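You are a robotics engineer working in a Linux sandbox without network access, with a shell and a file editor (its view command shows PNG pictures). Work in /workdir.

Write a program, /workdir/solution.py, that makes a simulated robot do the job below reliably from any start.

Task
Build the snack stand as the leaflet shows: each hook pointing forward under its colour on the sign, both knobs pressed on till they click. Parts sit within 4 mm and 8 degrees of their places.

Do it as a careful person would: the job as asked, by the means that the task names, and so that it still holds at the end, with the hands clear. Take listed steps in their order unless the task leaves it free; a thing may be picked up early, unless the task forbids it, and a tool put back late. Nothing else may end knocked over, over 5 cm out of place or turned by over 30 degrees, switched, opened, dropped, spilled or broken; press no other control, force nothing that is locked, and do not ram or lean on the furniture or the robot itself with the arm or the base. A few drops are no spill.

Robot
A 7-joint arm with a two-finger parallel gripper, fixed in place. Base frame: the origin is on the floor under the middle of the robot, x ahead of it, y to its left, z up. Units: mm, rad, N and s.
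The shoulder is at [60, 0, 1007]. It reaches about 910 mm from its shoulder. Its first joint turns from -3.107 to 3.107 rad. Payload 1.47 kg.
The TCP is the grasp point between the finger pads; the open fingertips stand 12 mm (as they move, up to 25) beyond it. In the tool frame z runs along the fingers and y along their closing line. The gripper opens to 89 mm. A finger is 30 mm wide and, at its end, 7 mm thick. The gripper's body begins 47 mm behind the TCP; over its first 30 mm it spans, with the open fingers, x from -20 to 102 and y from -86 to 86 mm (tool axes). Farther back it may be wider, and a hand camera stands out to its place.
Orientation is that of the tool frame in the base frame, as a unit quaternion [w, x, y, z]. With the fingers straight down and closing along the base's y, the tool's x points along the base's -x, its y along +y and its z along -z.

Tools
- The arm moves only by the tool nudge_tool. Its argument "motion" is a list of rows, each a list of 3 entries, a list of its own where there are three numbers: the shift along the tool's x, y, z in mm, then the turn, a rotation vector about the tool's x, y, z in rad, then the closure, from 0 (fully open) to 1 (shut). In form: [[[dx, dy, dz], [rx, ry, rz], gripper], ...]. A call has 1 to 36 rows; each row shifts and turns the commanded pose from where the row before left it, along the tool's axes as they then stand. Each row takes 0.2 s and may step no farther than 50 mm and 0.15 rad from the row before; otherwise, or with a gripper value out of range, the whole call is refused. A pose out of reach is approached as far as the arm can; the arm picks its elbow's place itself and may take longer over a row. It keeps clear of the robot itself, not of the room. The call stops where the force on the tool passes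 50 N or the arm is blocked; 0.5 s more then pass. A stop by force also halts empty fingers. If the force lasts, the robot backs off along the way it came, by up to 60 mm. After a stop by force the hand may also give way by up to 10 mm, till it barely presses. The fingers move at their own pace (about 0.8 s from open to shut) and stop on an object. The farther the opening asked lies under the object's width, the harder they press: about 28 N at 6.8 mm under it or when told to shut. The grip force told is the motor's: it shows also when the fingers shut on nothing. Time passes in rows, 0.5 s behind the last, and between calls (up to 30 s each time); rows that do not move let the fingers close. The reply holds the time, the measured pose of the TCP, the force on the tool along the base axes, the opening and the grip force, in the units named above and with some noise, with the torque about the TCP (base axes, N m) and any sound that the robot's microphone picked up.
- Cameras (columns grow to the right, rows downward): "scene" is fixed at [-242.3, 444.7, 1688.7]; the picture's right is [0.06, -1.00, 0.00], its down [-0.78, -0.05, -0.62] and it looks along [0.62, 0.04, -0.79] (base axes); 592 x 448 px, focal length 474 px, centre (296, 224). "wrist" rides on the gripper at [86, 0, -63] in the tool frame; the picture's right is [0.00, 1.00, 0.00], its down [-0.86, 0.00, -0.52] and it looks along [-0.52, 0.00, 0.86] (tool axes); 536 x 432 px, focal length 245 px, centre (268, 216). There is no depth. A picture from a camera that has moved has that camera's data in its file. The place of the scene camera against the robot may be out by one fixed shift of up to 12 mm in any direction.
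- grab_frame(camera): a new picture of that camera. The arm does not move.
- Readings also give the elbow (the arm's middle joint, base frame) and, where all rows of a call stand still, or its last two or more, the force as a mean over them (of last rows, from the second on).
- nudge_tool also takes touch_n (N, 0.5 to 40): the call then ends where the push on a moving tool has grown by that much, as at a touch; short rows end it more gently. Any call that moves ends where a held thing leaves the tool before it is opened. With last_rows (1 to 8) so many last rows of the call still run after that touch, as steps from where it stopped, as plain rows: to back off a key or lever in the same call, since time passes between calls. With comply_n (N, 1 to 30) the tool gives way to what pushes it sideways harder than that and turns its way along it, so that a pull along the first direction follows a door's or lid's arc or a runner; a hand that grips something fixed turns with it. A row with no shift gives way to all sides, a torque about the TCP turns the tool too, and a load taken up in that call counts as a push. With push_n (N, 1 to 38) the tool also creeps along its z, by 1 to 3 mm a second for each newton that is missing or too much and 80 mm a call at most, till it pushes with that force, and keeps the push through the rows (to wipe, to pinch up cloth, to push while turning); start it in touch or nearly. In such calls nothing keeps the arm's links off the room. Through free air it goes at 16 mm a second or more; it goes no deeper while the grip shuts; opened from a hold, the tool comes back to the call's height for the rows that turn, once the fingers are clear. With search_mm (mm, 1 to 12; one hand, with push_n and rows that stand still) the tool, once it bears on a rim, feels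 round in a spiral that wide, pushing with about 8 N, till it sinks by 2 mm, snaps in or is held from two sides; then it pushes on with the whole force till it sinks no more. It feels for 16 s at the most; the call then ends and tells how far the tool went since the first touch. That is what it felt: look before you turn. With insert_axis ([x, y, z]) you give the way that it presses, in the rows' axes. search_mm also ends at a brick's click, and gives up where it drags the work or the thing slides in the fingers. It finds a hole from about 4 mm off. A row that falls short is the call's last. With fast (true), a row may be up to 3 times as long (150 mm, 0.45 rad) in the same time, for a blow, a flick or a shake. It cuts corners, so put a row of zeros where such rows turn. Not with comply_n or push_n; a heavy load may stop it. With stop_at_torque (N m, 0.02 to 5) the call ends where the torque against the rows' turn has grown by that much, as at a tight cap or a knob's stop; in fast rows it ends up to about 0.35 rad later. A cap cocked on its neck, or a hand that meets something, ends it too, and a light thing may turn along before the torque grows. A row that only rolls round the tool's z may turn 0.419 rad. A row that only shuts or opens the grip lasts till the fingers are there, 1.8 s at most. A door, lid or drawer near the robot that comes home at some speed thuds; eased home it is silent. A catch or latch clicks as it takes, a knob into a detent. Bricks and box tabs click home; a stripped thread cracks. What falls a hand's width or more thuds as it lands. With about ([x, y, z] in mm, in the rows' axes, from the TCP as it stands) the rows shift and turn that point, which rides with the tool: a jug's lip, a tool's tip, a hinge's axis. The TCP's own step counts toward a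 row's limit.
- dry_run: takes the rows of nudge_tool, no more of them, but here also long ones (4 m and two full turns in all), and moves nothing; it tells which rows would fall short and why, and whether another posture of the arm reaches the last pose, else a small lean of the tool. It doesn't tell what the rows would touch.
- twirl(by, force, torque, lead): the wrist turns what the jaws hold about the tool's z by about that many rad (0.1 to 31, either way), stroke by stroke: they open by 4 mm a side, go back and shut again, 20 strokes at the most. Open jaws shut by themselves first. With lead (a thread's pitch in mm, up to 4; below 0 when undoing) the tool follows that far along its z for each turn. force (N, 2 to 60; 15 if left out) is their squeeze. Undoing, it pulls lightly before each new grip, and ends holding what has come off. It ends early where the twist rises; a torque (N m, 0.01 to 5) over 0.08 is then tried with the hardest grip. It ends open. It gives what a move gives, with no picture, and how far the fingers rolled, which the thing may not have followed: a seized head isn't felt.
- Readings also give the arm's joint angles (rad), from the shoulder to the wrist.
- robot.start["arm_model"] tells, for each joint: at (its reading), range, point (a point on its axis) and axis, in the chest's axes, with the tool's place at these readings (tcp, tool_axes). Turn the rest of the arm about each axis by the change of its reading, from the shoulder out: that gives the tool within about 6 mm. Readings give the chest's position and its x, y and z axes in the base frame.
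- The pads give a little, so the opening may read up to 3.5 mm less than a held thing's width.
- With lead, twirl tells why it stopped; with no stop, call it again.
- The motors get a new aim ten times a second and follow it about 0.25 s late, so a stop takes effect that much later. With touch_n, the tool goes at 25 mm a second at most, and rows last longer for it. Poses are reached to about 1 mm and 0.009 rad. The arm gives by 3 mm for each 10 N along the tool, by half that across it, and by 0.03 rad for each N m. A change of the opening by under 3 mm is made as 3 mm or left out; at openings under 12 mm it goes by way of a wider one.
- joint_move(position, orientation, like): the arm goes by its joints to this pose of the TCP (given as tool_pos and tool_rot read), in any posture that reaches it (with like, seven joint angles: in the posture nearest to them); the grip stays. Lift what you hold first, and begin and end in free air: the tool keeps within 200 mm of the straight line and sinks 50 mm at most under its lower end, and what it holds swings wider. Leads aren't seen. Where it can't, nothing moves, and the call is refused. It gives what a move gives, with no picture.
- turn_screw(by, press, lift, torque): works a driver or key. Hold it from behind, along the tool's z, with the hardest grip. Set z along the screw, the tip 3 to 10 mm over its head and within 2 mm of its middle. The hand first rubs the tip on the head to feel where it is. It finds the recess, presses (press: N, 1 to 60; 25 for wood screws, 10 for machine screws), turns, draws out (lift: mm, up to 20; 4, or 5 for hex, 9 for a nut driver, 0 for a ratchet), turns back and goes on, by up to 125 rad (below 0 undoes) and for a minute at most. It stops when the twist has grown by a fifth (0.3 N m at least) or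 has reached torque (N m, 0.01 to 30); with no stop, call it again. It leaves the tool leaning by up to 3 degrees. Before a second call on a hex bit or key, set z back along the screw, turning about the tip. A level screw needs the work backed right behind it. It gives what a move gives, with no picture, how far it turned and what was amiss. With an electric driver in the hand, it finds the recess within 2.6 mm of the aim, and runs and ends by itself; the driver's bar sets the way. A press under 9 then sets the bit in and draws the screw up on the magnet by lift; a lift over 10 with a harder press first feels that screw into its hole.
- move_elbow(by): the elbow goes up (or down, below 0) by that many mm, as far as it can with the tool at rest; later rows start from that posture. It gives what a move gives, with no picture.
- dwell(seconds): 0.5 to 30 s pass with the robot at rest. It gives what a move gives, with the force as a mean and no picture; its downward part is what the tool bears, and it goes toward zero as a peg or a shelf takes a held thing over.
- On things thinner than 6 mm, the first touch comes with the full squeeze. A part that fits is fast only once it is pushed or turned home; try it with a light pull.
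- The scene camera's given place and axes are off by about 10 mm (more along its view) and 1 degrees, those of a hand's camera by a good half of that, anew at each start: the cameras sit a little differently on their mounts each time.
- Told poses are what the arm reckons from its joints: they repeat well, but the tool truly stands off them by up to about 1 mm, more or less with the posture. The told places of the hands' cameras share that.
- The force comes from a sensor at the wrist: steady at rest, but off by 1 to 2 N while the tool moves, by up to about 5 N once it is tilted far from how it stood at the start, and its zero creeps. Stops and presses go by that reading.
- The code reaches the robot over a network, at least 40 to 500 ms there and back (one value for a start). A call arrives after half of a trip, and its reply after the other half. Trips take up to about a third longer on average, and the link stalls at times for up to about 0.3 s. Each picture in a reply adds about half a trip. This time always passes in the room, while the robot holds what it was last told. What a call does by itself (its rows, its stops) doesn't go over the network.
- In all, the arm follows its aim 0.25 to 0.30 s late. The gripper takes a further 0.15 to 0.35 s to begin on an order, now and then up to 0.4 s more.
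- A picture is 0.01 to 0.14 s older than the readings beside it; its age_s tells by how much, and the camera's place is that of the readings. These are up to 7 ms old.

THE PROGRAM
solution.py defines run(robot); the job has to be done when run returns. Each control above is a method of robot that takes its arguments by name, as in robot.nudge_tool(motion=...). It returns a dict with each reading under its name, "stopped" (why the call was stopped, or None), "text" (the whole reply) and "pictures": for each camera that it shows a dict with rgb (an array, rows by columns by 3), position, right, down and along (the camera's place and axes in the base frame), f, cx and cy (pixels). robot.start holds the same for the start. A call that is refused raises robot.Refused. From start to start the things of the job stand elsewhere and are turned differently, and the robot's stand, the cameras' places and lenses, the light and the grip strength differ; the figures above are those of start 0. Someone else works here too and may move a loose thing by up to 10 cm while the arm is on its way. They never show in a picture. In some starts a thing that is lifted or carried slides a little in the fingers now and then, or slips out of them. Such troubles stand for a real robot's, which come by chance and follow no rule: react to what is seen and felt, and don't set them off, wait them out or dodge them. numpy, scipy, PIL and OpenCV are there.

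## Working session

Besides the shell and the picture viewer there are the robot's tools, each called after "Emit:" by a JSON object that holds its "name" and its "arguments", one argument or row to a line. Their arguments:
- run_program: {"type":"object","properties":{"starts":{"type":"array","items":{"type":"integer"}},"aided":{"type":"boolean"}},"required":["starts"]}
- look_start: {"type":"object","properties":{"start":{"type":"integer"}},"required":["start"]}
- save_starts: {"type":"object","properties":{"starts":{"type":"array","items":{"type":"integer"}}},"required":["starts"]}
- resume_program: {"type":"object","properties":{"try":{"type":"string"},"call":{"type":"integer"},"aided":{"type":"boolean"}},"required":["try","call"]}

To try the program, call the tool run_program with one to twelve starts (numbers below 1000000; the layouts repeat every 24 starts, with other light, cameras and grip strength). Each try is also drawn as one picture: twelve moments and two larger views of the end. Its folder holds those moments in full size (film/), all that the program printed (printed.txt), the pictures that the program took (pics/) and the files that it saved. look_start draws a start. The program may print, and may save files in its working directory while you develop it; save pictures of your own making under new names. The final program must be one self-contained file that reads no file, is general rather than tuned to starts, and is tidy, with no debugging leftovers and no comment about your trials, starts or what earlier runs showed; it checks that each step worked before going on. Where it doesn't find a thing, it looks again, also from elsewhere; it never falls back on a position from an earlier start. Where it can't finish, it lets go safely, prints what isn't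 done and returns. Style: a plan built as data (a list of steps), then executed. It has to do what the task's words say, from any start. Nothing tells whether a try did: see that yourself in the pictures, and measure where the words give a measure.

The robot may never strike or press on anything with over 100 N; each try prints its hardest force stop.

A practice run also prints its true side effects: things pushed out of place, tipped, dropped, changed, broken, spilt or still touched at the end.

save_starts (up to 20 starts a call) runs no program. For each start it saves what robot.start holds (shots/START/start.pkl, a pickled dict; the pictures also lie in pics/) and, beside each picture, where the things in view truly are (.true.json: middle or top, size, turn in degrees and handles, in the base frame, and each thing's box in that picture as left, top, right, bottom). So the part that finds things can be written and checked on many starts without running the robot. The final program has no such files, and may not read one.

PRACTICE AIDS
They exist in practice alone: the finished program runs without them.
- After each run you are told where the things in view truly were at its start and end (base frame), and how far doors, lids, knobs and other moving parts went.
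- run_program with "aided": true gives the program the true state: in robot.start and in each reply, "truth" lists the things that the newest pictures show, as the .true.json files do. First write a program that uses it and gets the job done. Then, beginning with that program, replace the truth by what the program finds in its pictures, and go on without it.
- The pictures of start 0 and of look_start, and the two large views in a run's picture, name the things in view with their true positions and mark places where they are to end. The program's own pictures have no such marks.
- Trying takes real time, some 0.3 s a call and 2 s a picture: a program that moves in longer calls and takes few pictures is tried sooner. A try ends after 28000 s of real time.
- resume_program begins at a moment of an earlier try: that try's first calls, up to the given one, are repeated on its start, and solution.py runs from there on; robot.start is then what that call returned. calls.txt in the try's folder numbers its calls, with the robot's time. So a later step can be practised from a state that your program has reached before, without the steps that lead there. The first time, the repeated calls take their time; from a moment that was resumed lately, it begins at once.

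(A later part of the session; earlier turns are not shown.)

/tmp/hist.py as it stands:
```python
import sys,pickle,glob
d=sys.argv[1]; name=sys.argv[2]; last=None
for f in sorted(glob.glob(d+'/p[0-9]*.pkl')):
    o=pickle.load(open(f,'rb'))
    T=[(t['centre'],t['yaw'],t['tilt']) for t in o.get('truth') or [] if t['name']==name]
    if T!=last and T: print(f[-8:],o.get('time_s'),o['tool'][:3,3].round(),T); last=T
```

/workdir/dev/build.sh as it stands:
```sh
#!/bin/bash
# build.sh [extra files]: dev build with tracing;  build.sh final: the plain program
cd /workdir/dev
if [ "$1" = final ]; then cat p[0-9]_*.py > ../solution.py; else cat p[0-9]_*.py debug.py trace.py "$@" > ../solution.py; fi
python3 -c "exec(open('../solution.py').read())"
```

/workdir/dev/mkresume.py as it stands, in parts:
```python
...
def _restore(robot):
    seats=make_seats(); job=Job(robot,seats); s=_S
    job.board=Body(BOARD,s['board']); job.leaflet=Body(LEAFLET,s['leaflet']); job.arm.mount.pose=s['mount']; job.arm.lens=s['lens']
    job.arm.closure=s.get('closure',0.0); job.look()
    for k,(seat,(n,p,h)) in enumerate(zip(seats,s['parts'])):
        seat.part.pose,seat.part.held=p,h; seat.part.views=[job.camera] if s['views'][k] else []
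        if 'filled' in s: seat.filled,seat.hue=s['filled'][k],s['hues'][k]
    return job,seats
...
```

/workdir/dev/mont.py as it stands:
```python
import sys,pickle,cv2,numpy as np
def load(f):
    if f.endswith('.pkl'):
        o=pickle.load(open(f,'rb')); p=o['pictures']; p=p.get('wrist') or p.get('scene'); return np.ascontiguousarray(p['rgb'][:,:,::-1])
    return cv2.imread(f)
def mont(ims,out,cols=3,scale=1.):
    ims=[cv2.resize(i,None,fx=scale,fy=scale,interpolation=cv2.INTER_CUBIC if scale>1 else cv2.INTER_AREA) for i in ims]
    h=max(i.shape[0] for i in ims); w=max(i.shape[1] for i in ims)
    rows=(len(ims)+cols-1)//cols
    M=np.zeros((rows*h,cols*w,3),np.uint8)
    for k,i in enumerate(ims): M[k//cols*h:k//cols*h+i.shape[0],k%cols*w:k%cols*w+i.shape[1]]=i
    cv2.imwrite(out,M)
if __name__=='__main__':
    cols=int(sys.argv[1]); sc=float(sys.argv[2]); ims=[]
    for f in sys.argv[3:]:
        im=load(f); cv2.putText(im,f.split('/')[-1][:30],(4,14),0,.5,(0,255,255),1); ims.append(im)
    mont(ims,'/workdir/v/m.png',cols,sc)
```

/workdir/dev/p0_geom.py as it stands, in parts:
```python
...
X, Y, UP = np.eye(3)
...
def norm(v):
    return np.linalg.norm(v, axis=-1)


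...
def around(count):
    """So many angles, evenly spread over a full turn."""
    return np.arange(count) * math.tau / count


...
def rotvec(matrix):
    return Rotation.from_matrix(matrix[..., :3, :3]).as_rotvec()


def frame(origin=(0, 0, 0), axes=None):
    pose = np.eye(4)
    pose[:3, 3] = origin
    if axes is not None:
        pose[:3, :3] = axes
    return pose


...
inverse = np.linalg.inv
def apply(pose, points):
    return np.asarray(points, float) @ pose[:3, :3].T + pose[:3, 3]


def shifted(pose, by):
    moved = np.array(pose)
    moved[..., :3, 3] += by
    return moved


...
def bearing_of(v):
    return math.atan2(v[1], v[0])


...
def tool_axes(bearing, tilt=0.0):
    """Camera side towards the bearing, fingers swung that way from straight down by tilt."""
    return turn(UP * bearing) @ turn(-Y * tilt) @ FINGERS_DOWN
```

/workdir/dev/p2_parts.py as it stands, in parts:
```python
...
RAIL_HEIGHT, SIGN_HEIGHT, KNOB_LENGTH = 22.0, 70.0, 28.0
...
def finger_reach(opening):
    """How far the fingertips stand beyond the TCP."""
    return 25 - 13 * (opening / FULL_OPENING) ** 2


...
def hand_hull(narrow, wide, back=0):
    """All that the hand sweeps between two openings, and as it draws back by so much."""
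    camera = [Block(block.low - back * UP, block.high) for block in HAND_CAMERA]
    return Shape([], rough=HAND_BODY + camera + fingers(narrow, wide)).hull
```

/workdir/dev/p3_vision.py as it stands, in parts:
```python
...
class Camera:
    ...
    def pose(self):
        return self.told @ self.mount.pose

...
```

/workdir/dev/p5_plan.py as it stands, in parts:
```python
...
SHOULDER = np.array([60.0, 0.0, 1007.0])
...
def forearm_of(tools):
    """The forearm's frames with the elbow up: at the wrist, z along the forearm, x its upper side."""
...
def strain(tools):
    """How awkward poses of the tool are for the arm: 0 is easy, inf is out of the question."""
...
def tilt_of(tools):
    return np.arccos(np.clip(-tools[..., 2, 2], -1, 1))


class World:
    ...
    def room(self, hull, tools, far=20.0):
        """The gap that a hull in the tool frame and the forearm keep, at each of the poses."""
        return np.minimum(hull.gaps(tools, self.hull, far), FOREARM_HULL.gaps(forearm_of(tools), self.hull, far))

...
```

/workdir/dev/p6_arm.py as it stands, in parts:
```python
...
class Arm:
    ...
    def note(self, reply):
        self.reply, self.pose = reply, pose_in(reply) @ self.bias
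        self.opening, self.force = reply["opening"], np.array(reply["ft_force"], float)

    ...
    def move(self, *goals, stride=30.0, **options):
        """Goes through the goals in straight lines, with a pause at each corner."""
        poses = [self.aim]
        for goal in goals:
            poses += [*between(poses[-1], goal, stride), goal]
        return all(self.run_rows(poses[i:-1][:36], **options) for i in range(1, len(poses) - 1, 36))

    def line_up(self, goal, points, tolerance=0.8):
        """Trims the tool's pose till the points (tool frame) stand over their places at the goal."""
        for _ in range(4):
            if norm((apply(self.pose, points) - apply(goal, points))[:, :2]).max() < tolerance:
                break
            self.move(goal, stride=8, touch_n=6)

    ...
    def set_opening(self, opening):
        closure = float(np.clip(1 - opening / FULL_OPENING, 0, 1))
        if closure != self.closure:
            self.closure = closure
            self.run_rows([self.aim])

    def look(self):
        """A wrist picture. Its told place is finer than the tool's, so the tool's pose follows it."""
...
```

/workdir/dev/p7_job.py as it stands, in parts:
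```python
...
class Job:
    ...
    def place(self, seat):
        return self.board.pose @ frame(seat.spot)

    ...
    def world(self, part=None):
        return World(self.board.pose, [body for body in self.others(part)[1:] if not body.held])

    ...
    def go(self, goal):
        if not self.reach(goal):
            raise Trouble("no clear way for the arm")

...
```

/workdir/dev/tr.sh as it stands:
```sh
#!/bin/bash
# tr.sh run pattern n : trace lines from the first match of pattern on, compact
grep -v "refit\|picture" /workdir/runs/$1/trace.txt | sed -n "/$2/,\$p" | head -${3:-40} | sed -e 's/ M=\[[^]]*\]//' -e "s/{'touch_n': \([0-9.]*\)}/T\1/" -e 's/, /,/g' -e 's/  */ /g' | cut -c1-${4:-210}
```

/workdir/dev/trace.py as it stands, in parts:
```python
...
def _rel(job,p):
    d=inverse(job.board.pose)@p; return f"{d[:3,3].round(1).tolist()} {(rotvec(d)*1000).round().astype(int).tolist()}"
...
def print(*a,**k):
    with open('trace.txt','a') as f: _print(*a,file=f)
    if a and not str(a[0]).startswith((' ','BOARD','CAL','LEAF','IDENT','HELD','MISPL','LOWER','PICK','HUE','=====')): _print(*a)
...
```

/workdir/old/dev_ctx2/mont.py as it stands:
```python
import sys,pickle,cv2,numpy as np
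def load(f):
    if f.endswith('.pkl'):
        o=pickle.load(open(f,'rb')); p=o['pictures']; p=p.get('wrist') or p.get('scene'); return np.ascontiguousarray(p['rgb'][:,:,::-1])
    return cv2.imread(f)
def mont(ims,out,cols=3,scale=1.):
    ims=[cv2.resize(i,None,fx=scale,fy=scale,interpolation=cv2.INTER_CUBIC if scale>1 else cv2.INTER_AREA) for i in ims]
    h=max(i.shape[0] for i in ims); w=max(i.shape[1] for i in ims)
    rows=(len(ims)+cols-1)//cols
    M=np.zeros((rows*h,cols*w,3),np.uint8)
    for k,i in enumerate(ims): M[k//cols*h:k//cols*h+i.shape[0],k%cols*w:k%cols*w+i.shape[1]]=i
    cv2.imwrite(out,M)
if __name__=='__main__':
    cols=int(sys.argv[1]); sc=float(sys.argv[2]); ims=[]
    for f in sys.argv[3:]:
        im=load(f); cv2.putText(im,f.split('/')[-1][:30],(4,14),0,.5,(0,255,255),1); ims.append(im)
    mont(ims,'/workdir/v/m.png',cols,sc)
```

```bash
cd /workdir; cat runs/013_start0/trace.txt | cut -c1-260 | grep '#'; grep -n -i "click\|heard" runs/*/trace.txt runs/*/printed.txt | cut -c1-120 | head -20; sed -n '/===== install left knob/,/===== press/p' runs/011_start0/trace.txt | grep -v 'refit' | cut -c1-250 | tail -32; python3 /tmp/hist.py runs/011_start0 'end knob' | tail -12; python3 /tmp/hist.py runs/013_start0 'end knob' | tail
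```

```text
  #1 picture wrist
  #2 nudge1  t=642.9 p=[350.1, 391.4, 1108.7] F=[0.6, -0.6, -0.5] M=[0.1, 0.05, 0.04] o=0.0/21.1 q=[1.2, -0.3, -0.2, 2.1, -0.2, 0.9, 0.3] ez=1302
  #3 nudge8  t=646.0 p=[378.6, 599.4, 1085.8] F=[0.4, -0.5, -0.4] M=[0.1, 0.05, 0.01] o=0.0/20.9 q=[1.1, 0.6, -0.1, 1.0, 0.0, 1.3, -0.0] ez=1225
  #4 nudge1 {'touch_n': 6} t=647.0 p=[378.9, 599.5, 1084.3] F=[0.3, -0.5, -0.4] M=[0.09, 0.02, 0.0] o=0.0/21.3 q=[1.1, 0.6, -0.1, 1.0, 0.0, 1.3, -0.0] ez=1225
  #5 nudge1 {'touch_n': 6} t=648.7 p=[378.6, 600.8, 1083.4] F=[0.7, 0.0, 0.1] M=[0.08, 0.07, 0.01] o=0.0/21.2 q=[1.1, 0.6, -0.1, 1.0, 0.0, 1.3, -0.0] ez=1225
  #6 nudge1 {'touch_n': 6} t=649.6 p=[378.0, 599.6, 1084.7] F=[0.5, -0.7, 0.2] M=[0.11, 0.07, 0.02] o=0.0/21.2 q=[1.1, 0.6, -0.1, 1.0, 0.0, 1.3, -0.0] ez=1227
  #7 picture wrist
  #8 nudge18 {'touch_n': 3} t=654.0 p=[378.2, 599.5, 1064.5] F=[0.6, -0.4, 0.6] M=[0.08, 0.07, 0.01] o=0.0/22.0 q=[1.1, 0.5, -0.1, 1.1, 0.0, 1.2, -0.0] ez=1231 stopped in row 17: TOUCH
  #9 nudge15 {'push_n': 15, 'insert_axis': [-0.2496611735483654, 0.001358888422539126, 0.9683323044516836]} t=657.8 p=[378.3, 599.5, 1062.9] F=[0.3, -1.1, 15.0] M=[-0.02, 0.13, 0.0] o=0.0/21.8 q=[1.1, 0.5, -0.1, 1.1, 0.0, 1.2, -0.0] ez=1234
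  #10 nudge15 {'push_n': 25, 'insert_axis': [-0.2496611735483654, 0.001358888422539126, 0.9683323044516836]} t=661.5 p=[378.7, 599.7, 1062.8] F=[0.7, -0.9, 24.6] M=[-0.1, 0.19, 0.01] o=0.0/22.2 q=[1.1, 0.5, -0.1, 1.2, 0.0, 1.2, -0.0] ez=1236
  #11 nudge15 {'push_n': 32, 'insert_axis': [-0.2496611735483654, 0.001358888422539126, 0.9683323044516836]} t=665.2 p=[378.9, 600.1, 1062.7] F=[1.3, -1.3, 31.3] M=[-0.16, 0.22, 0.01] o=0.0/21.7 q=[1.1, 0.5, -0.1, 1.2, 0.0, 1.2, -0.0] ez=1237
  #12 nudge15 {'push_n': 38, 'insert_axis': [-0.2496611735483654, 0.001358888422539126, 0.9683323044516836]} t=669.5 p=[379.8, 601.3, 1063.5] F=[0.4, -0.9, 2.6] M=[0.05, 0.09, 0.02] o=0.0/22.0 q=[1.1, 0.5, -0.1, 1.2, 0.0, 1.2, -0.0] ez=1238 stops so far: 1 sto
  #13 picture wrist
  #14 nudge15  t=673.6 p=[379.0, 599.4, 1106.5] F=[0.4, -0.7, -0.5] M=[0.12, 0.05, 0.01] o=0.0/21.1 q=[1.1, 0.5, -0.1, 1.0, 0.0, 1.3, -0.0] ez=1232 heard: snap stops so far: 1
  #15 picture wrist
runs/010_start2/trace.txt:386:  #242 nudge1  t=486.0 p=[496.1, 262.9, 804.8] F=[-0.6, 0.3, -1.1] M=[-0.18, 0.11, 0.01] o
runs/011_start0/trace.txt:592:  #335 nudge7  t=664.0 p=[350.9, 393.9, 1090.1] F=[0.7, -0.5, -0.4] M=[0.09, 0.06, 0.04] o
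runs/013_start0/trace.txt:71:  #14 nudge15  t=673.6 p=[379.0, 599.4, 1106.5] F=[0.4, -0.7, -0.5] M=[0.12, 0.05, 0.01] o=
runs/007_start1/printed.txt:125:  #95 nudge1  t=172.0 p=[498.4, 471.3, 952.4] F=[0.2, 0.0, 0.3] M=[0.01, 0.03, 0.01] o=3
runs/007_start1/printed.txt:149:  #112 nudge1  t=203.4 p=[554.5, 416.3, 952.4] F=[0.2, 0.1, 0.4] M=[-0.02, 0.02, 0.0] o=
runs/007_start1/printed.txt:177:  #133 nudge1  t=240.1 p=[442.3, 525.5, 952.8] F=[0.3, 0.0, 0.5] M=[0.0, 0.04, 0.01] o=3
  #304 nudge1  t=589.5 p=[446.1, 275.6, 821.8] F=[0.5, -0.4, 0.0] M=[0.07, 0.07, -0.01] o=50.8/0.1 q=[1.8, 0.5, -1.2, 2.2, 0.9, 0.8, 2.1] ez=1248
  #305 nudge12 {'touch_n': 4} t=592.6 p=[448.1, 280.1, 777.9] F=[0.6, -0.6, 0.1] M=[0.09, 0.09, 0.0] o=50.8/0.0 q=[1.7, 0.6, -1.1, 2.2, 1.0, 0.7, 2.1] ez=1230
  #306 nudge1  t=594.2 p=[447.9, 280.2, 777.9] F=[0.5, -0.4, 0.2] M=[0.07, 0.08, -0.01] o=22.3/27.6 q=[1.7, 0.6, -1.1, 2.2, 1.0, 0.7, 2.1] ez=1230
  #307 nudge3 {'touch_n': 12} t=595.7 p=[448.3, 279.9, 789.4] F=[0.5, -0.6, 0.0] M=[0.09, 0.07, -0.01] o=22.3/28.3 q=[1.7, 0.6, -1.1, 2.2, 0.9, 0.7, 2.1] ez=1235
  #308 nudge36  t=604.3 p=[315.0, 493.5, 1043.6] F=[0.7, -1.8, -1.7] M=[0.27, -0.09, 0.19] o=22.3/28.4 q=[1.5, 0.1, -0.4, 2.6, 0.1, -0.8, 0.3] ez=1296
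  #309 nudge6  t=606.3 p=[332.2, 543.6, 1059.2] F=[0.7, -1.9, -1.7] M=[0.25, -0.11, 0.19] o=22.3/28.3 q=[1.5, 0.3, -0.4, 2.4, 0.1, -0.9, 0.1] ez=1278
  #310 picture wrist
HELD knob off 1.4 vs grip [ 0.29  1.14 -0.52] [  3.41 -13.39  15.48] 0.51/80 | est-true [1.0, -1.8, 0.3] true [-124.0, 52.0, 297.0] yaw -131.0 tilt 1
  #311 nudge2  t=608.7 p=[365.5, 579.7, 1059.9] F=[0.7, -1.6, -1.8] M=[0.26, -0.11, 0.18] o=22.3/27.6 q=[1.4, 0.4, -0.4, 2.2, 0.0, -0.9, 0.1] ez=1260
  #312 picture wrist
HELD knob off 0.2 vs grip [ 0.25  0.97 -0.53] [  5.07 -11.95   8.53] 0.48/80 | est-true [1.6, -1.8, 0.3] true [-127.0, 101.0, 298.0] yaw -131.0 tilt 1
MISPLACED [[0.5, -0.1]]
  #313 nudge3 {'touch_n': 4} t=610.5 p=[365.8, 579.8, 1049.2] F=[0.8, -1.8, -2.0] M=[0.29, -0.15, 0.23] o=22.3/27.7 q=[1.4, 0.4, -0.4, 2.2, 0.0, -0.9, 0.1] ez=1256
  #314 nudge6 {'touch_n': 4} t=612.4 p=[366.5, 579.8, 1041.0] F=[0.7, -1.8, -1.8] M=[0.25, -0.12, 0.19] o=22.3/28.2 q=[1.4, 0.4, -0.4, 2.2, 0.0, -0.9, 0.1] ez=1252
  #315 nudge1 {'touch_n': 4} t=613.3 p=[366.5, 579.7, 1041.4] F=[0.8, -1.8, -1.8] M=[0.26, -0.12, 0.2] o=22.3/27.5 q=[1.4, 0.4, -0.4, 2.2, 0.0, -0.9, 0.1] ez=1252
  #316 nudge11 {'touch_n': 4} t=615.4 p=[366.3, 579.9, 1036.3] F=[1.1, -2.0, -1.0] M=[0.26, -0.11, 0.25] o=22.3/28.0 q=[1.4, 0.5, -0.4, 2.2, 0.0, -1.0, 0.1] ez=1249 stopped in row 7: TOUCH
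LOWERED left 3.6 of 16 [-124.8, 100.1, 261.1] [0, 8, -1313]
  #317 nudge1  t=617.0 p=[366.3, 579.8, 1036.4] F=[0.8, -1.9, -1.6] M=[0.25, -0.12, 0.21] o=50.4/0.0 q=[1.4, 0.4, -0.4, 2.2, 0.0, -0.9, 0.1] ez=1250
  #318 nudge4  t=619.3 p=[344.7, 541.0, 1041.9] F=[0.9, -1.9, -1.7] M=[0.26, -0.12, 0.23] o=50.4/0.0 q=[1.4, 0.3, -0.4, 2.4, 0.1, -1.0, 0.1] ez=1269
  #319 nudge1  t=621.0 p=[344.7, 541.0, 1041.9] F=[0.9, -1.9, -1.6] M=[0.25, -0.12, 0.22] o=88.4/0.2 q=[1.4, 0.3, -0.4, 2.4, 0.1, -1.0, 0.1] ez=1268
  #320 nudge12  t=625.2 p=[344.2, 532.1, 1081.8] F=[0.4, -0.7, -0.3] M=[0.12, 0.05, 0.02] o=88.4/0.1 q=[2.1, 0.4, -1.2, 1.6, 0.5, 1.2, -0.3] ez=1268
  #321 picture wrist
  #322 nudge2  t=627.0 p=[367.3, 576.1, 1077.6] F=[0.7, -0.6, -0.2] M=[0.09, 0.1, 0.02] o=88.4/0.2 q=[1.8, 0.6, -1.1, 1.3, 0.6, 1.2, -0.3] ez=1237
  #323 picture wrist
  #324 nudge3  t=629.7 p=[337.2, 517.8, 1062.3] F=[0.3, -0.7, -0.5] M=[0.12, 0.02, 0.04] o=88.4/0.1 q=[2.8, 0.2, -1.7, 2.0, 0.4, 0.6, -0.3] ez=1295
  #325 picture wrist
  #326 nudge12  t=633.8 p=[290.2, 585.6, 1063.5] F=[1.0, -1.0, -0.2] M=[0.15, 0.1, 0.07] o=88.4/0.1 q=[2.1, 0.6, -1.1, 1.4, -0.1, 1.1, 1.2] ez=1239
  #327 picture wrist
IDENT knob True [-125.3, 99.4, 260.4] [-49, 11, 38] [0.34, 0.33, 0.39, 0.4] | est-true [0.2, -1.0, 0.2] true [-125.0, 101.0, 274.0] yaw -131.0 tilt 0
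  #328 nudge9  t=638.2 p=[350.7, 391.3, 1108.5] F=[0.6, -0.7, -0.4] M=[0.12, 0.05, 0.03] o=88.4/0.1 q=[2.2, -0.7, -0.9, 2.1, -0.8, 1.1, 0.7] ez=1259
  #329 joint0  t=640.4 p=[350.3, 391.5, 1108.3] F=[0.6, -0.6, -0.6] M=[0.1, 0.04, 0.04] o=88.4/0.0 q=[1.1, -0.3, -0.2, 2.1, -0.2, 0.9, 0.3] ez=1302
===== press left knob cpu 48
p001.pkl None [ 463.    0. 1012.] [([414.0, 334.0, 760.0], 53.0, 90), ([453.0, 292.0, 760.0], 58.0, 90)]
p067.pkl None [ 597.  312. 1031.] [([412.0, 336.0, 760.0], 143.0, 90), ([455.0, 291.0, 761.0], -32.0, 90)]
p228.pkl None [428. 470. 991.] [([412.0, 336.0, 761.0], 143.0, 90), ([454.0, 291.0, 761.0], -32.0, 90)]
p281.pkl None [ 404.  494. 1089.] [([412.0, 336.0, 761.0], 143.0, 90), ([455.0, 291.0, 761.0], -32.0, 90)]
p310.pkl None [ 332.  544. 1059.] [([412.0, 336.0, 761.0], 143.0, 90), ([341.0, 558.0, 1046.0], -131.0, 1)]
p312.pkl None [ 366.  580. 1060.] [([412.0, 336.0, 761.0], 143.0, 90), ([374.0, 595.0, 1047.0], -131.0, 1)]
p321.pkl None [ 344.  532. 1082.] [([412.0, 336.0, 761.0], 143.0, 90), ([375.0, 594.0, 1023.0], -131.0, 0)]
p001.pkl None [ 350.  392. 1108.] [([412.0, 336.0, 761.0], 143.0, 90), ([375.0, 594.0, 1023.0], -131.0, 0)]
p013.pkl None [ 380.  601. 1064.] [([412.0, 336.0, 761.0], 143.0, 90), ([378.0, 598.0, 1022.0], -132.0, 6)]
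p015.pkl None [ 379.  599. 1106.] [([412.0, 336.0, 761.0], 143.0, 90), ([374.0, 594.0, 1022.0], -132.0, 0)]
```

```bash
cd /workdir; cat shots/0/pics/000_scene.true.json | python3 -c "
import json,sys
d=json.load(sys.stdin)
for k,v in d.items():
    if k!='things': print(k,v)
for t in d['things']: print(t)"; ls runs/013_start0 runs/013_start0/pics
```

```text
time_s 0.0
{'name': 'stand post', 'centre': [633.0, 350.0, 880.0], 'size': [16.0, 16.0, 263.0], 'yaw': -45.0, 'tilt': 0, 'foot_top_z': [749.0, 1012.0], 'box': [354, 113, 369, 187]}
{'name': 'stand post', 'centre': [696.0, 287.0, 880.0], 'size': [16.0, 16.0, 263.0], 'yaw': -45.0, 'tilt': 0, 'foot_top_z': [749.0, 1012.0], 'box': [377, 97, 396, 171]}
{'name': 'packet hook', 'centre': [636.0, 155.0, 778.0], 'size': [22.0, 111.0, 31.0], 'yaw': -45.0, 'tilt': 2, 'foot_top_z': [760.0, 795.0], 'box': [412, 171, 448, 200]}
{'name': 'packet hook', 'centre': [523.0, 268.0, 778.0], 'size': [22.0, 111.0, 31.0], 'yaw': -45.0, 'tilt': 2, 'foot_top_z': [760.0, 795.0], 'box': [371, 200, 408, 232]}
{'name': 'packet hook', 'centre': [579.0, 212.0, 778.0], 'size': [22.0, 111.0, 31.0], 'yaw': -45.0, 'tilt': 2, 'foot_top_z': [760.0, 795.0], 'box': [392, 185, 428, 216]}
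{'name': 'hook rail', 'centre': [127.0, 655.0, 760.0], 'size': [268.0, 17.0, 22.0], 'yaw': 147.0, 'tilt': 0, 'foot_top_z': [749.0, 771.0], 'box': [158, 312, 254, 420]}
{'name': 'snack sign', 'centre': [226.0, 686.0, 784.0], 'size': [268.0, 17.0, 70.0], 'yaw': -45.0, 'tilt': 0, 'foot_top_z': [749.0, 819.0], 'box': [141, 268, 254, 361]}
{'name': 'end knob', 'centre': [414.0, 334.0, 760.0], 'size': [23.0, 23.0, 28.0], 'yaw': 53.0, 'tilt': 90, 'foot_top_z': [749.0, 772.0], 'box': [357, 250, 371, 263]}
{'name': 'end knob', 'centre': [453.0, 292.0, 760.0], 'size': [23.0, 23.0, 28.0], 'yaw': 58.0, 'tilt': 90, 'foot_top_z': [749.0, 772.0], 'box': [374, 238, 388, 250]}
runs/013_start0:
calls.txt
film
film.png
p001.pkl
p007.pkl
p013.pkl
p015.pkl
pics
printed.txt
solution.py
trace.txt

runs/013_start0/pics:
378_wrist.json
378_wrist.png
384_wrist.json
384_wrist.png
391_wrist.json
391_wrist.png
393_wrist.json
393_wrist.png
```

```bash
cd /workdir; grep -h -o "heard.*" runs/*/trace.txt runs/*/printed.txt | sort | uniq -c; grep -n "heard" runs/007_start1/printed.txt | cut -c1-330; grep -rl "snap" runs/*/calls.txt runs/*/printed.txt | head; python3 - <<'EOF'
import pickle
for n in (1,7,13,15):
    o=pickle.load(open(f'/workdir/runs/013_start0/p{n:03d}.pkl','rb'))
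    print(n,o.get('text','')[:200].replace('\n',' | '))
    for t in o['truth']:
        if t['name'] in('end knob','stand post','snack sign','stand foot'): print('   ',t['name'],t['centre'],t['yaw'],t['tilt'],t['foot_top_z'],{k:v for k,v in t.items() if k not in('name','centre','yaw','tilt','foot_top_z','box','size')})
EOF
python3 dev/mont.py 2 1.2 runs/013_start0/pics/384_wrist.png runs/013_start0/pics/391_wrist.png runs/013_start0/pics/393_wrist.png
```

```text
      1 heard: snap stops so far: 1
      5 heard: thud
125:  #95 nudge1  t=172.0 p=[498.4, 471.3, 952.4] F=[0.2, 0.0, 0.3] M=[0.01, 0.03, 0.01] o=39.9/0.1 q=[0.6, 0.7, 0.4, 1.2, -0.2, 1.3, 1.7] heard: thud
149:  #112 nudge1  t=203.4 p=[554.5, 416.3, 952.4] F=[0.2, 0.1, 0.4] M=[-0.02, 0.02, 0.0] o=39.9/0.1 q=[0.5, 0.7, 0.3, 1.2, -0.2, 1.3, -1.6] heard: thud
177:  #133 nudge1  t=240.1 p=[442.3, 525.5, 952.8] F=[0.3, 0.0, 0.5] M=[0.0, 0.04, 0.01] o=39.9/0.1 q=[0.7, 0.7, 0.5, 1.1, -0.3, 1.4, 1.9] heard: thud
1 taken
    stand post [375.0, 594.0, 886.0] -16.0 0 [755.0, 1018.0] {}
    stand post [552.0, 417.0, 886.0] -29.0 0 [755.0, 1018.0] {}
    snack sign [464.0, 505.0, 972.0] -45.0 0 [937.0, 1007.0] {}
    end knob [412.0, 336.0, 761.0] 143.0 90 [747.0, 774.0] {}
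    end knob [375.0, 594.0, 1023.0] -131.0 0 [1009.0, 1037.0] {}
    stand foot [433.0, 476.0, 768.0] -45.0 0 [749.0, 787.0] {}
7 taken
    stand post [375.0, 594.0, 886.0] -16.0 0 [755.0, 1018.0] {}
    stand post [552.0, 417.0, 886.0] -29.0 0 [755.0, 1018.0] {}
    snack sign [464.0, 505.0, 972.0] -45.0 0 [937.0, 1007.0] {}
    end knob [412.0, 336.0, 761.0] 143.0 90 [747.0, 774.0] {}
    end knob [375.0, 594.0, 1023.0] -131.0 0 [1009.0, 1037.0] {}
    stand foot [433.0, 476.0, 768.0] -45.0 0 [749.0, 787.0] {}
13 taken
    stand post [376.0, 597.0, 887.0] -16.0 1 [755.0, 1018.0] {}
    stand post [552.0, 419.0, 887.0] -30.0 0 [755.0, 1018.0] {}
    snack sign [465.0, 509.0, 972.0] -46.0 1 [937.0, 1007.0] {}
    end knob [412.0, 336.0, 761.0] 143.0 90 [747.0, 774.0] {}
    end knob [378.0, 598.0, 1022.0] -132.0 6 [1007.0, 1038.0] {}
    stand foot [433.0, 476.0, 768.0] -45.0 0 [749.0, 787.0] {}
15 taken
    stand post [374.0, 594.0, 886.0] -16.0 0 [755.0, 1018.0] {}
    stand post [552.0, 418.0, 886.0] -30.0 0 [755.0, 1018.0] {}
    snack sign [463.0, 506.0, 972.0] -45.0 0 [937.0, 1007.0] {}
    end knob [412.0, 336.0, 761.0] 143.0 90 [747.0, 774.0] {}
    end knob [374.0, 594.0, 1022.0] -132.0 0 [1008.0, 1036.0] {}
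    stand foot [433.0, 476.0, 768.0] -45.0 0 [749.0, 787.0] {}
```

View /workdir/v/m.png

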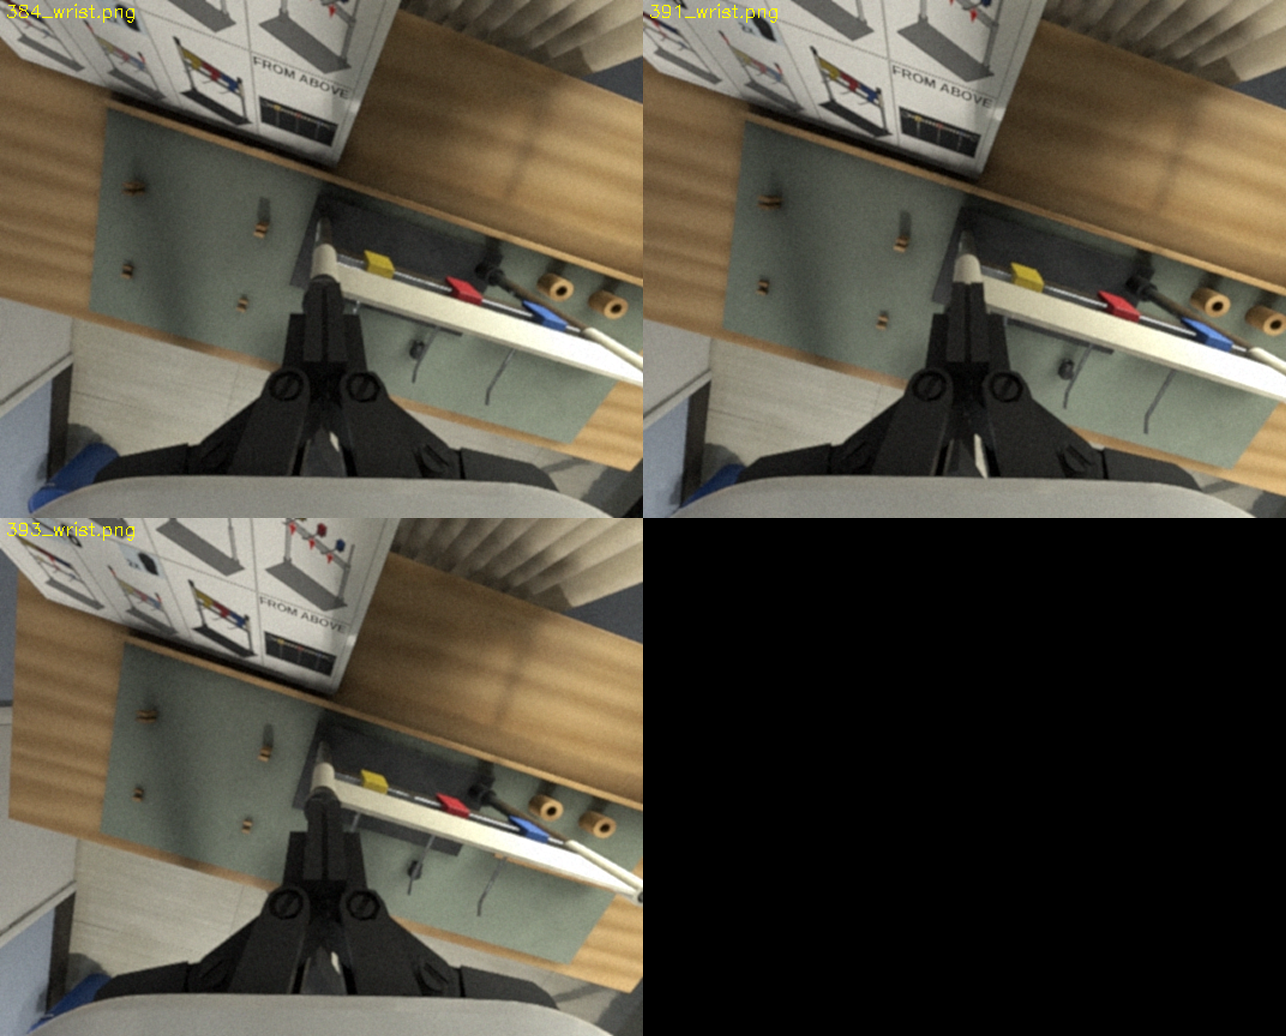

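```bash
cd /workdir/dev
cat > /tmp/e0.py <<'EOF'
def _tr(job):
    job.look()
    for t in job.robot.truth:
        if t['name'] in('end knob','snack sign') and t['centre'][2]>900: print('   ',t['name'],t['centre'],t['tilt'],t['foot_top_z'],end='') if 0 else print('   ',t['name'],t['centre'],t['tilt'],t['foot_top_z'])
    print('    tool',_rel(job,job.arm.pose),'tilt %.3f'%tilt_of(job.arm.pose))
def _push(job,forces=(8,12,16,20,25,30,35)):
    arm=job.arm; axis=(arm.pose[:3,:3].T@-UP).tolist(); _tr(job)
    for f in forces:
        r=job.robot.nudge_tool(motion=[[[0,0,0],[0,0,0],arm.closure]]*10,push_n=f,insert_axis=axis); arm.note(r); _tr(job)
        if 'snap' in r['text']: break
    arm.aim=arm.pose
    return axis
EOF
cat > /tmp/e.py <<'EOF'
def _run(robot):
    job,seats=_restore(robot); arm=job.arm; seat=seats[7]
    head = apply(job.place(seat), (KNOB_LENGTH+2) * UP)
    heading = bearing_of(head - SHOULDER)
    T=lambda tilt: frame(head, tool_axes(heading, tilt)) @ frame((0, 0, -finger_reach(0)))
    arm.set_opening(0)
    job.go(shifted(T(.3), 12 * UP))
    for tilt in (0,0.03,0.06,0.1,0.14):
        step=inverse(arm.aim)@shifted(T(tilt),6*UP)
        r=robot.dry_run(motion=[[step[:3,3].tolist(),rotvec(step).tolist(),1.0]]); print(tilt,norm(forearm_of(shifted(T(tilt),6*UP))[:3,3]-SHOULDER),r['text'])
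        if 'short' not in r['text']: break
    tool=T(tilt)
    arm.move(shifted(tool,6*UP),stride=5); arm.line_up(shifted(tool, 6 * UP), [np.zeros(3)])
    arm.move(shifted(tool, -8 * UP), stride=1.5, touch_n=3)
    axis=_push(job)
    arm.note(robot.nudge_tool(motion=[[(-2*np.array(axis)).tolist(),[0,0,0],1.0]]*12)); arm.aim=arm.pose
    _tr(job)
EOF
python3 mkresume.py 011_start0 329 /tmp/e0.py /tmp/e.py
```

```text
/workdir/runs/011_start0/s327_ident.pkl None
```

Emit:
{"name": "resume_program", "arguments": {
  "try": "011_start0",
  "call": 329,
  "aided": true
}}

```text
start 0: the program ran to its end; ended at 651 s after 9 calls; force stops 0; side effects: none; picture: runs/014_start0/film.png
truly, at the start (base frame, mm): stand post middle [633.0, 350.0, 880.0], turned -45.0 degrees; stand post middle [696.0, 287.0, 880.0], turned -45.0 degrees; packet hook middle [636.0, 155.0, 778.0], turned -45.0 degrees; packet hook middle [523.0, 268.0, 778.0], turned -45.0 degrees; packet hook middle [579.0, 212.0, 778.0], turned -45.0 degrees; hook rail middle [127.0, 655.0, 760.0], turned 147.0 degrees; snack sign middle [226.0, 686.0, 784.0], turned -45.0 degrees; end knob middle [414.0, 334.0, 760.0], turned 53.0 degrees; end knob middle [453.0, 292.0, 760.0], turned 58.0 degrees
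truly, at the end (base frame, mm): stand post middle [375.0, 594.0, 886.0], turned -16.0 degrees; stand post middle [552.0, 417.0, 886.0], turned -29.0 degrees; packet hook middle [375.0, 529.0, 932.0], turned -45.0 degrees; packet hook middle [431.0, 473.0, 931.0], turned -45.0 degrees; packet hook middle [486.0, 418.0, 933.0], turned -45.0 degrees; hook rail middle [463.0, 506.0, 926.0], turned 135.0 degrees; snack sign middle [464.0, 505.0, 972.0], turned -45.0 degrees; end knob middle [412.0, 336.0, 761.0], turned 143.0 degrees; end knob middle [375.0, 594.0, 1023.0], turned -131.0 degrees; stand foot middle [433.0, 476.0, 768.0], turned -45.0 degrees; grey work board middle [392.0, 435.0, 761.0], turned -45.0 degrees; stand leaflet middle [341.0, 866.0, 873.0], turned -45.0 degrees; left curtain middle [775.0, 672.0, 1174.0], slid to 644.6 (shut 0.0, open 806.0)
truly, parts that move: left curtain slides from 0 (shut) to 806 (open) mm: 644.6 at the start, 644.6 to 644.6 on the way, 644.6 at the end
0 669.0818630763569 would fall short: row 1 (row 1: the arm is stretched; short by 3.0 mm and 0.087 rad; no clear posture reaches the last pose from here; it does with the tool turned by [0.227, -0.122, 0.0] rad about the base axes)
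0.03 660.8058446992792 would fall short: row 1 (row 1: the arm is stretched; short by 2.0 mm and 0.052 rad; no clear posture reaches the last pose from here; it does with the tool turned by [0.227, -0.122, 0.0] rad about the base axes)
0.06 652.4895858356432 every row is in reach
Traceback (most recent call last):
  File "solution.py", line 1664, in run
    try: _run(Spy(robot))
         ~~~~^^^^^^^^^^^^
  File "solution.py", line 1707, in _run
    arm.move(shifted(tool,6*UP),stride=5); arm.line_up(shifted(tool, 6 * UP), [np.zeros(3)])
                                           ~~~~~~~~~~~^^^^^^^^^^^^^^^^^^^^^^^^^^^^^^^^^^^^^^
  File "solution.py", line 1027, in line_up
    self.move(goal, stride=8, touch_n=6)
    ~~~~~~~~~^^^^^^^^^^^^^^^^^^^^^^^^^^^
  File "solution.py", line 1020, in move
    return all(self.run_rows(poses[i:-1][:36], **options) for i in range(1, len(poses) - 1, 36))
  File "solution.py", line 1020, in <genexpr>
    return all(self.run_rows(poses[i:-1][:36], **options) for i in range(1, len(poses) - 1, 36))
               ~~~~~~~~~~~~~^^^^^^^^^^^^^^^^^^^^^^^^^^^^^
  File "solution.py", line 1012, in run_rows
    raise FellShort("the arm fell short")
<run_path>.FellShort: the arm fell short
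```

```bash
cd /workdir; d=$(ls runs | tail -1); dev/tr.sh $d . 70 250
```

```text
 #2 nudge1 t=642.9 p=[350.1,391.4,1108.7] F=[0.6,-0.6,-0.6] o=0.0/21.1 q=[1.2,-0.3,-0.2,2.1,-0.2,0.9,0.3] ez=1302
 #3 nudge7 t=645.8 p=[372.1,587.0,1073.7] F=[0.5,-0.6,-0.3] o=0.0/20.9 q=[1.1,0.4,-0.1,1.3,0.0,1.2,-0.0] ez=1251
0 669.0818630763569 would fall short: row 1 (row 1: the arm is stretched; short by 3.0 mm and 0.087 rad; no clear posture reaches the last pose from here; it does with the tool turned by [0.227,-0.122,0.0] rad about the base axes)
0.03 660.8058446992792 would fall short: row 1 (row 1: the arm is stretched; short by 2.0 mm and 0.052 rad; no clear posture reaches the last pose from here; it does with the tool turned by [0.227,-0.122,0.0] rad about the base axes)
0.06 652.4895858356432 every row is in reach
 #7 nudge3 t=648.0 p=[373.7,591.5,1066.5] F=[0.4,-0.5,0.1] o=0.0/21.6 q=[1.1,0.9,-0.1,0.5,0.1,1.7,-0.0] ez=1158
 #8 nudge1 T6 t=649.1 p=[372.9,589.6,1065.5] F=[0.6,-0.5,0.0] o=0.0/21.1 q=[1.1,1.0,-0.1,0.3,0.1,1.8,-0.0] ez=1128
 #9 nudge1 T6 t=650.8 p=[372.8,589.5,1064.7] F=[0.5,-0.2,0.2] o=0.0/20.7 q=[1.1,1.0,-0.1,0.3,0.1,1.8,-0.0] ez=1125 out of reach,approached as far as the arm can: row 1 (row 1: the arm is stretched; short by 4.0 mm and 0.0 rad)
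Traceback (most recent call last):
 File "solution.py",line 1664,in run
 try: _run(Spy(robot))
 ~~~~^^^^^^^^^^^^
 File "solution.py",line 1707,in _run
 arm.move(shifted(tool,6*UP),stride=5); arm.line_up(shifted(tool,6 * UP),[np.zeros(3)])
 ~~~~~~~~~~~^^^^^^^^^^^^^^^^^^^^^^^^^^^^^^^^^^^^^^
 File "solution.py",line 1027,in line_up
 self.move(goal,stride=8,touch_n=6)
 ~~~~~~~~~^^^^^^^^^^^^^^^^^^^^^^^^^^^
 File "solution.py",line 1020,in move
 return all(self.run_rows(poses[i:-1][:36],**options) for i in range(1,len(poses) - 1,36))
 File "solution.py",line 1020,in <genexpr>
 return all(self.run_rows(poses[i:-1][:36],**options) for i in range(1,len(poses) - 1,36))
 ~~~~~~~~~~~~~^^^^^^^^^^^^^^^^^^^^^^^^^^^^^
 File "solution.py",line 1012,in run_rows
 raise FellShort("the arm fell short")
<run_path>.FellShort: the arm fell short
```

```bash
cd /workdir/dev; cat > /tmp/e.py <<'EOF'
def _run(robot):
    job,seats=_restore(robot); arm=job.arm; seat=seats[7]; arm.closure=1.0
    axis=_push(job)
    arm.note(robot.nudge_tool(motion=[[[0,0,0],[0,0,0],1.0]]*3)); _tr(job)
    arm.note(robot.nudge_tool(motion=[[(-1*np.array(axis)).tolist(),[0,0,0],1.0]]*30,touch_n=arm.force[2]+5)); arm.aim=arm.pose
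    _tr(job)
    arm.set_opening(50); _tr(job)
EOF
python3 mkresume.py 011_start0 316 /tmp/e0.py /tmp/e.py
```

```text
/workdir/runs/011_start0/s312_held.pkl None
```

Emit:
{"name": "resume_program", "arguments": {
  "try": "011_start0",
  "call": 316,
  "aided": true
}}

```text
start 0: the program ran to its end; ended at 640 s after 16 calls; force stops 0; side effects: none; picture: runs/015_start0/film.png
truly, at the start (base frame, mm): stand post middle [633.0, 350.0, 880.0], turned -45.0 degrees; stand post middle [696.0, 287.0, 880.0], turned -45.0 degrees; packet hook middle [636.0, 155.0, 778.0], turned -45.0 degrees; packet hook middle [523.0, 268.0, 778.0], turned -45.0 degrees; packet hook middle [579.0, 212.0, 778.0], turned -45.0 degrees; hook rail middle [127.0, 655.0, 760.0], turned 147.0 degrees; snack sign middle [226.0, 686.0, 784.0], turned -45.0 degrees; end knob middle [414.0, 334.0, 760.0], turned 53.0 degrees; end knob middle [453.0, 292.0, 760.0], turned 58.0 degrees
truly, at the end (base frame, mm): stand post middle [374.0, 594.0, 886.0], turned -16.0 degrees; stand post middle [551.0, 418.0, 886.0], turned -29.0 degrees; packet hook middle [375.0, 528.0, 932.0], turned -45.0 degrees; packet hook middle [487.0, 418.0, 932.0], turned -45.0 degrees; hook rail middle [463.0, 506.0, 926.0], turned 135.0 degrees; snack sign middle [463.0, 506.0, 972.0], turned -45.0 degrees; end knob middle [374.0, 594.0, 1022.0], turned -132.0 degrees; stand foot middle [433.0, 476.0, 768.0], turned -45.0 degrees; grey work board middle [392.0, 435.0, 761.0], turned -45.0 degrees; stand leaflet middle [341.0, 866.0, 873.0], turned -45.0 degrees; left curtain middle [775.0, 672.0, 1174.0], slid to 644.6 (shut 0.0, open 806.0)
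truly, parts that move: left curtain slides from 0 (shut) to 806 (open) mm: 644.6 at the start, 644.6 to 644.6 on the way, 644.6 at the end
```

```bash
cd /workdir; d=$(ls runs | tail -1); grep -v picture runs/$d/trace.txt | sed -e "s/'insert_axis'[^}]*//" | cut -c1-250
```

```text
    snack sign [464.0, 506.0, 972.0] 0 [937.0, 1007.0]
    end knob [375.0, 595.0, 1023.0] 0 [1009.0, 1037.0]
    tool [-121.3, 83.2, 287.7] [-1085, -1413, -978] tilt 1.460
  #3 nudge10 {'push_n': 8, } t=618.8 p=[366.6, 580.5, 1036.0] F=[0.8, -2.2, 7.7] M=[0.35, -0.17, 0.23] o=22.3/28.0 q=[1.4, 0.5, -0.4, 2.2, 0.0, -1.0, 0.1] ez=1247
    snack sign [464.0, 506.0, 972.0] 0 [937.0, 1007.0]
    end knob [375.0, 596.0, 1023.0] 1 [1009.0, 1037.0]
    tool [-121.5, 84.1, 287.5] [-1078, -1408, -985] tilt 1.469
  #5 nudge10 {'push_n': 12, } t=621.8 p=[366.8, 580.1, 1035.6] F=[0.5, -1.9, 12.7] M=[0.44, -0.22, 0.18] o=22.3/27.8 q=[1.4, 0.5, -0.4, 2.2, 0.0, -1.0, 0.1] ez=1245
    snack sign [464.0, 506.0, 972.0] 0 [937.0, 1007.0]
    end knob [376.0, 595.0, 1023.0] 1 [1009.0, 1037.0]
    tool [-121.0, 84.1, 287.1] [-1071, -1398, -989] tilt 1.480
  #7 nudge10 {'push_n': 16, } t=624.9 p=[367.1, 580.7, 1035.4] F=[0.6, -2.0, 15.7] M=[0.52, -0.29, 0.2] o=22.3/27.9 q=[1.4, 0.5, -0.4, 2.2, 0.0, -1.0, 0.1] ez=1244
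    snack sign [464.0, 506.0, 972.0] 0 [937.0, 1007.0]
    end knob [376.0, 596.0, 1023.0] 2 [1008.0, 1037.0]
    tool [-121.6, 84.3, 286.6] [-1067, -1392, -992] tilt 1.487
  #9 nudge10 {'push_n': 20, } t=628.0 p=[367.0, 580.7, 1034.5] F=[0.3, -2.3, 19.9] M=[0.53, -0.28, 0.19] o=22.3/27.6 q=[1.4, 0.5, -0.4, 2.2, 0.0, -1.0, 0.1] ez=1242 heard: snap
    snack sign [464.0, 507.0, 972.0] 0 [937.0, 1007.0]
    end knob [376.0, 596.0, 1022.0] 1 [1008.0, 1036.0]
    tool [-121.3, 84.5, 285.8] [-1062, -1386, -994] tilt 1.495
  #11 nudge3  t=629.6 p=[367.0, 580.7, 1034.5] F=[0.5, -2.4, 19.7] M=[0.56, -0.3, 0.21] o=22.3/28.1 q=[1.4, 0.5, -0.4, 2.2, 0.0, -1.0, 0.1] ez=1242
    snack sign [464.0, 507.0, 972.0] 0 [937.0, 1007.0]
    end knob [376.0, 596.0, 1022.0] 1 [1008.0, 1036.0]
    tool [-121.3, 84.6, 285.8] [-1062, -1386, -994] tilt 1.495
  #13 nudge30 {'touch_n': np.float64(24.7)} t=636.7 p=[367.4, 580.5, 1043.5] F=[2.4, -3.0, -7.5] M=[0.39, -0.01, 0.19] o=22.3/28.4 q=[1.4, 0.4, -0.4, 2.2, 0.0, -0.9, 0.1] ez=1253
    snack sign [464.0, 507.0, 979.0] 2 [940.0, 1017.0]
    end knob [376.0, 595.0, 1032.0] 0 [1018.0, 1046.0]
    tool [-121.1, 83.9, 296.4] [-1090, -1420, -977] tilt 1.452
  #15 nudge1  t=639.2 p=[366.8, 580.2, 1045.3] F=[1.0, -1.8, -1.8] M=[0.28, -0.12, 0.22] o=49.7/0.0 q=[1.4, 0.4, -0.4, 2.2, 0.0, -0.9, 0.1] ez=1254
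    snack sign [463.0, 506.0, 972.0] 0 [937.0, 1007.0]
    end knob [374.0, 594.0, 1022.0] 0 [1008.0, 1036.0]
    tool [-121.4, 83.8, 296.5] [-1089, -1421, -977] tilt 1.452
```

```bash
cd /workdir/dev; for r in 007_start1/printed.txt 010_start2/trace.txt 011_start0/trace.txt 004_start2/printed.txt 003_start3/printed.txt 006_start5/printed.txt 006_start17/printed.txt; do echo $r $(grep -o "o=[0-9.]*/[0-9.]*" ../runs/$r | cut -d/ -f2 | sort -n | tail -1); done
cat > /tmp/e.py <<'EOF'
def _run(robot):
    job,seats=_restore(robot); arm=job.arm; seat=seats[7]; arm.closure=1.0
    axis=(arm.pose[:3,:3].T@-UP).tolist()
    for f in (38,38,38):
        r=job.robot.nudge_tool(motion=[[[0,0,0],[0,0,0],arm.closure]]*12,push_n=f,insert_axis=axis); arm.note(r); _tr(job)
    r=job.robot.nudge_tool(motion=[[[0,0,0],[0,0,0],arm.closure]]*12,push_n=1,insert_axis=axis); arm.note(r); _tr(job)
    arm.aim=arm.pose
    arm.set_opening(50); _tr(job)
EOF
python3 mkresume.py 011_start0 316 /tmp/e0.py /tmp/e.py
```

```text
007_start1/printed.txt 28.8
010_start2/trace.txt 28.4
011_start0/trace.txt 28.9
004_start2/printed.txt
003_start3/printed.txt
006_start5/printed.txt
006_start17/printed.txt
/workdir/runs/011_start0/s312_held.pkl Nonegrep: ../runs/003_start3/printed.txt: No such file or directory
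```

Emit:
{"name": "resume_program", "arguments": {
  "try": "011_start0",
  "call": 316,
  "aided": true
}}

```text
start 0: the program ran to its end; ended at 631 s after 11 calls; force stops 0; side effects: stand sign is still touched; picture: runs/016_start0/film.png
truly, at the start (base frame, mm): stand post middle [633.0, 350.0, 880.0], turned -45.0 degrees; stand post middle [696.0, 287.0, 880.0], turned -45.0 degrees; packet hook middle [636.0, 155.0, 778.0], turned -45.0 degrees; packet hook middle [523.0, 268.0, 778.0], turned -45.0 degrees; packet hook middle [579.0, 212.0, 778.0], turned -45.0 degrees; hook rail middle [127.0, 655.0, 760.0], turned 147.0 degrees; snack sign middle [226.0, 686.0, 784.0], turned -45.0 degrees; end knob middle [414.0, 334.0, 760.0], turned 53.0 degrees; end knob middle [453.0, 292.0, 760.0], turned 58.0 degrees
truly, at the end (base frame, mm): stand post middle [377.0, 592.0, 887.0], turned -16.0 degrees; stand post middle [553.0, 415.0, 887.0], turned -30.0 degrees; packet hook middle [378.0, 526.0, 932.0], turned -45.0 degrees; packet hook middle [489.0, 414.0, 932.0], turned -45.0 degrees; hook rail middle [466.0, 503.0, 926.0], turned 135.0 degrees; snack sign middle [466.0, 502.0, 972.0], turned -45.0 degrees; end knob middle [379.0, 590.0, 1022.0], turned -132.0 degrees; stand foot middle [433.0, 476.0, 768.0], turned -45.0 degrees; grey work board middle [392.0, 435.0, 761.0], turned -45.0 degrees; stand leaflet middle [341.0, 866.0, 873.0], turned -45.0 degrees; left curtain middle [775.0, 672.0, 1174.0], slid to 644.6 (shut 0.0, open 806.0)
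truly, parts that move: left curtain slides from 0 (shut) to 806 (open) mm: 644.6 at the start, 644.6 to 644.6 on the way, 644.6 at the end
```

```bash
cd /workdir; d=$(ls runs | tail -1); grep -v picture runs/$d/trace.txt | sed -e "s/'insert_axis'[^}]*//" | cut -c1-250
```

```text
  #2 nudge12 {'push_n': 38, } t=618.9 p=[368.6, 581.8, 1022.1] F=[0.5, -2.3, 36.0] M=[0.71, -0.51, 0.22] o=22.3/28.0 q=[1.4, 0.6, -0.3, 2.2, 0.1, -1.1, 0.2] ez=1229 heard: snap
    snack sign [465.0, 508.0, 972.0] 1 [937.0, 1007.0]
    end knob [377.0, 597.0, 1022.0] 1 [1008.0, 1036.0]
    tool [-121.1, 86.3, 273.6] [-1041, -1359, -1008] tilt 1.528
  #4 nudge12 {'push_n': 38, } t=622.4 p=[368.6, 581.9, 1021.9] F=[0.8, -1.7, 38.5] M=[0.77, -0.6, 0.21] o=22.3/28.6 q=[1.4, 0.6, -0.3, 2.2, 0.1, -1.1, 0.1] ez=1228
    snack sign [465.0, 508.0, 972.0] 1 [937.0, 1007.0]
    end knob [377.0, 597.0, 1022.0] 1 [1008.0, 1036.0]
    tool [-121.3, 86.5, 273.2] [-1037, -1356, -1012] tilt 1.534
  #6 nudge12 {'push_n': 38, } t=625.8 p=[368.7, 582.0, 1021.7] F=[0.9, -1.7, 37.3] M=[0.77, -0.64, 0.22] o=22.3/27.9 q=[1.4, 0.6, -0.3, 2.2, 0.1, -1.1, 0.1] ez=1228
    snack sign [465.0, 508.0, 972.0] 1 [937.0, 1007.0]
    end knob [378.0, 597.0, 1022.0] 1 [1008.0, 1036.0]
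    tool [-121.3, 86.7, 273.1] [-1037, -1357, -1012] tilt 1.533
  #8 nudge12 {'push_n': 1, } t=629.3 p=[366.6, 579.8, 1023.1] F=[1.2, -1.0, 0.8] M=[0.51, -0.32, 0.25] o=22.3/28.2 q=[1.4, 0.5, -0.3, 2.2, 0.0, -1.0, 0.1] ez=1242
    snack sign [462.0, 505.0, 972.0] 0 [937.0, 1007.0]
    end knob [375.0, 595.0, 1022.0] 0 [1008.0, 1036.0]
    tool [-121.2, 83.5, 274.6] [-1078, -1414, -984] tilt 1.464
  #10 nudge1  t=631.1 p=[364.9, 581.1, 1023.4] F=[-0.8, -0.1, 1.4] M=[0.29, -0.19, 0.21] o=49.1/0.1 q=[1.4, 0.5, -0.3, 2.2, 0.0, -1.0, 0.1] ez=1243
    snack sign [466.0, 502.0, 972.0] 0 [937.0, 1007.0]
    end knob [379.0, 590.0, 1022.0] 1 [1008.0, 1036.0]
    tool [-123.2, 83.4, 274.8] [-1080, -1421, -976] tilt 1.457
```

```bash
cd /workdir/dev; cat > /tmp/e.py <<'EOF'
def _run(robot):
    job,seats=_restore(robot); arm=job.arm; seat=seats[7]
    head = apply(job.place(seat), (KNOB_LENGTH+2) * UP); world=job.world(seat.part)
    tools=np.array([frame(head,tool_axes(b,math.pi/2-0.035))@frame((15,0,-11)) for b in around(36)])
    costs=np.where(world.room(hand_hull(0,0),tools)>10,strain(tools),np.inf); print(costs)
    tool=tools[costs.argmin()]
    arm.set_opening(0)
    job.go(shifted(tool, 15 * UP)); arm.line_up(shifted(tool, 15 * UP), [np.zeros(3)])
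    arm.move(shifted(tool, -8 * UP), stride=1.5, touch_n=3); print('touch height',(arm.pose-tool)[:3,3])
    axis=_push(job,(10,16,22,28,33,38))
    _push(job,(38,1))
    arm.move(shifted(arm.aim,20*UP),stride=4)
    _tr(job)
EOF
python3 mkresume.py 011_start0 329 /tmp/e0.py /tmp/e.py
```

```text
/workdir/runs/011_start0/s327_ident.pkl None
```

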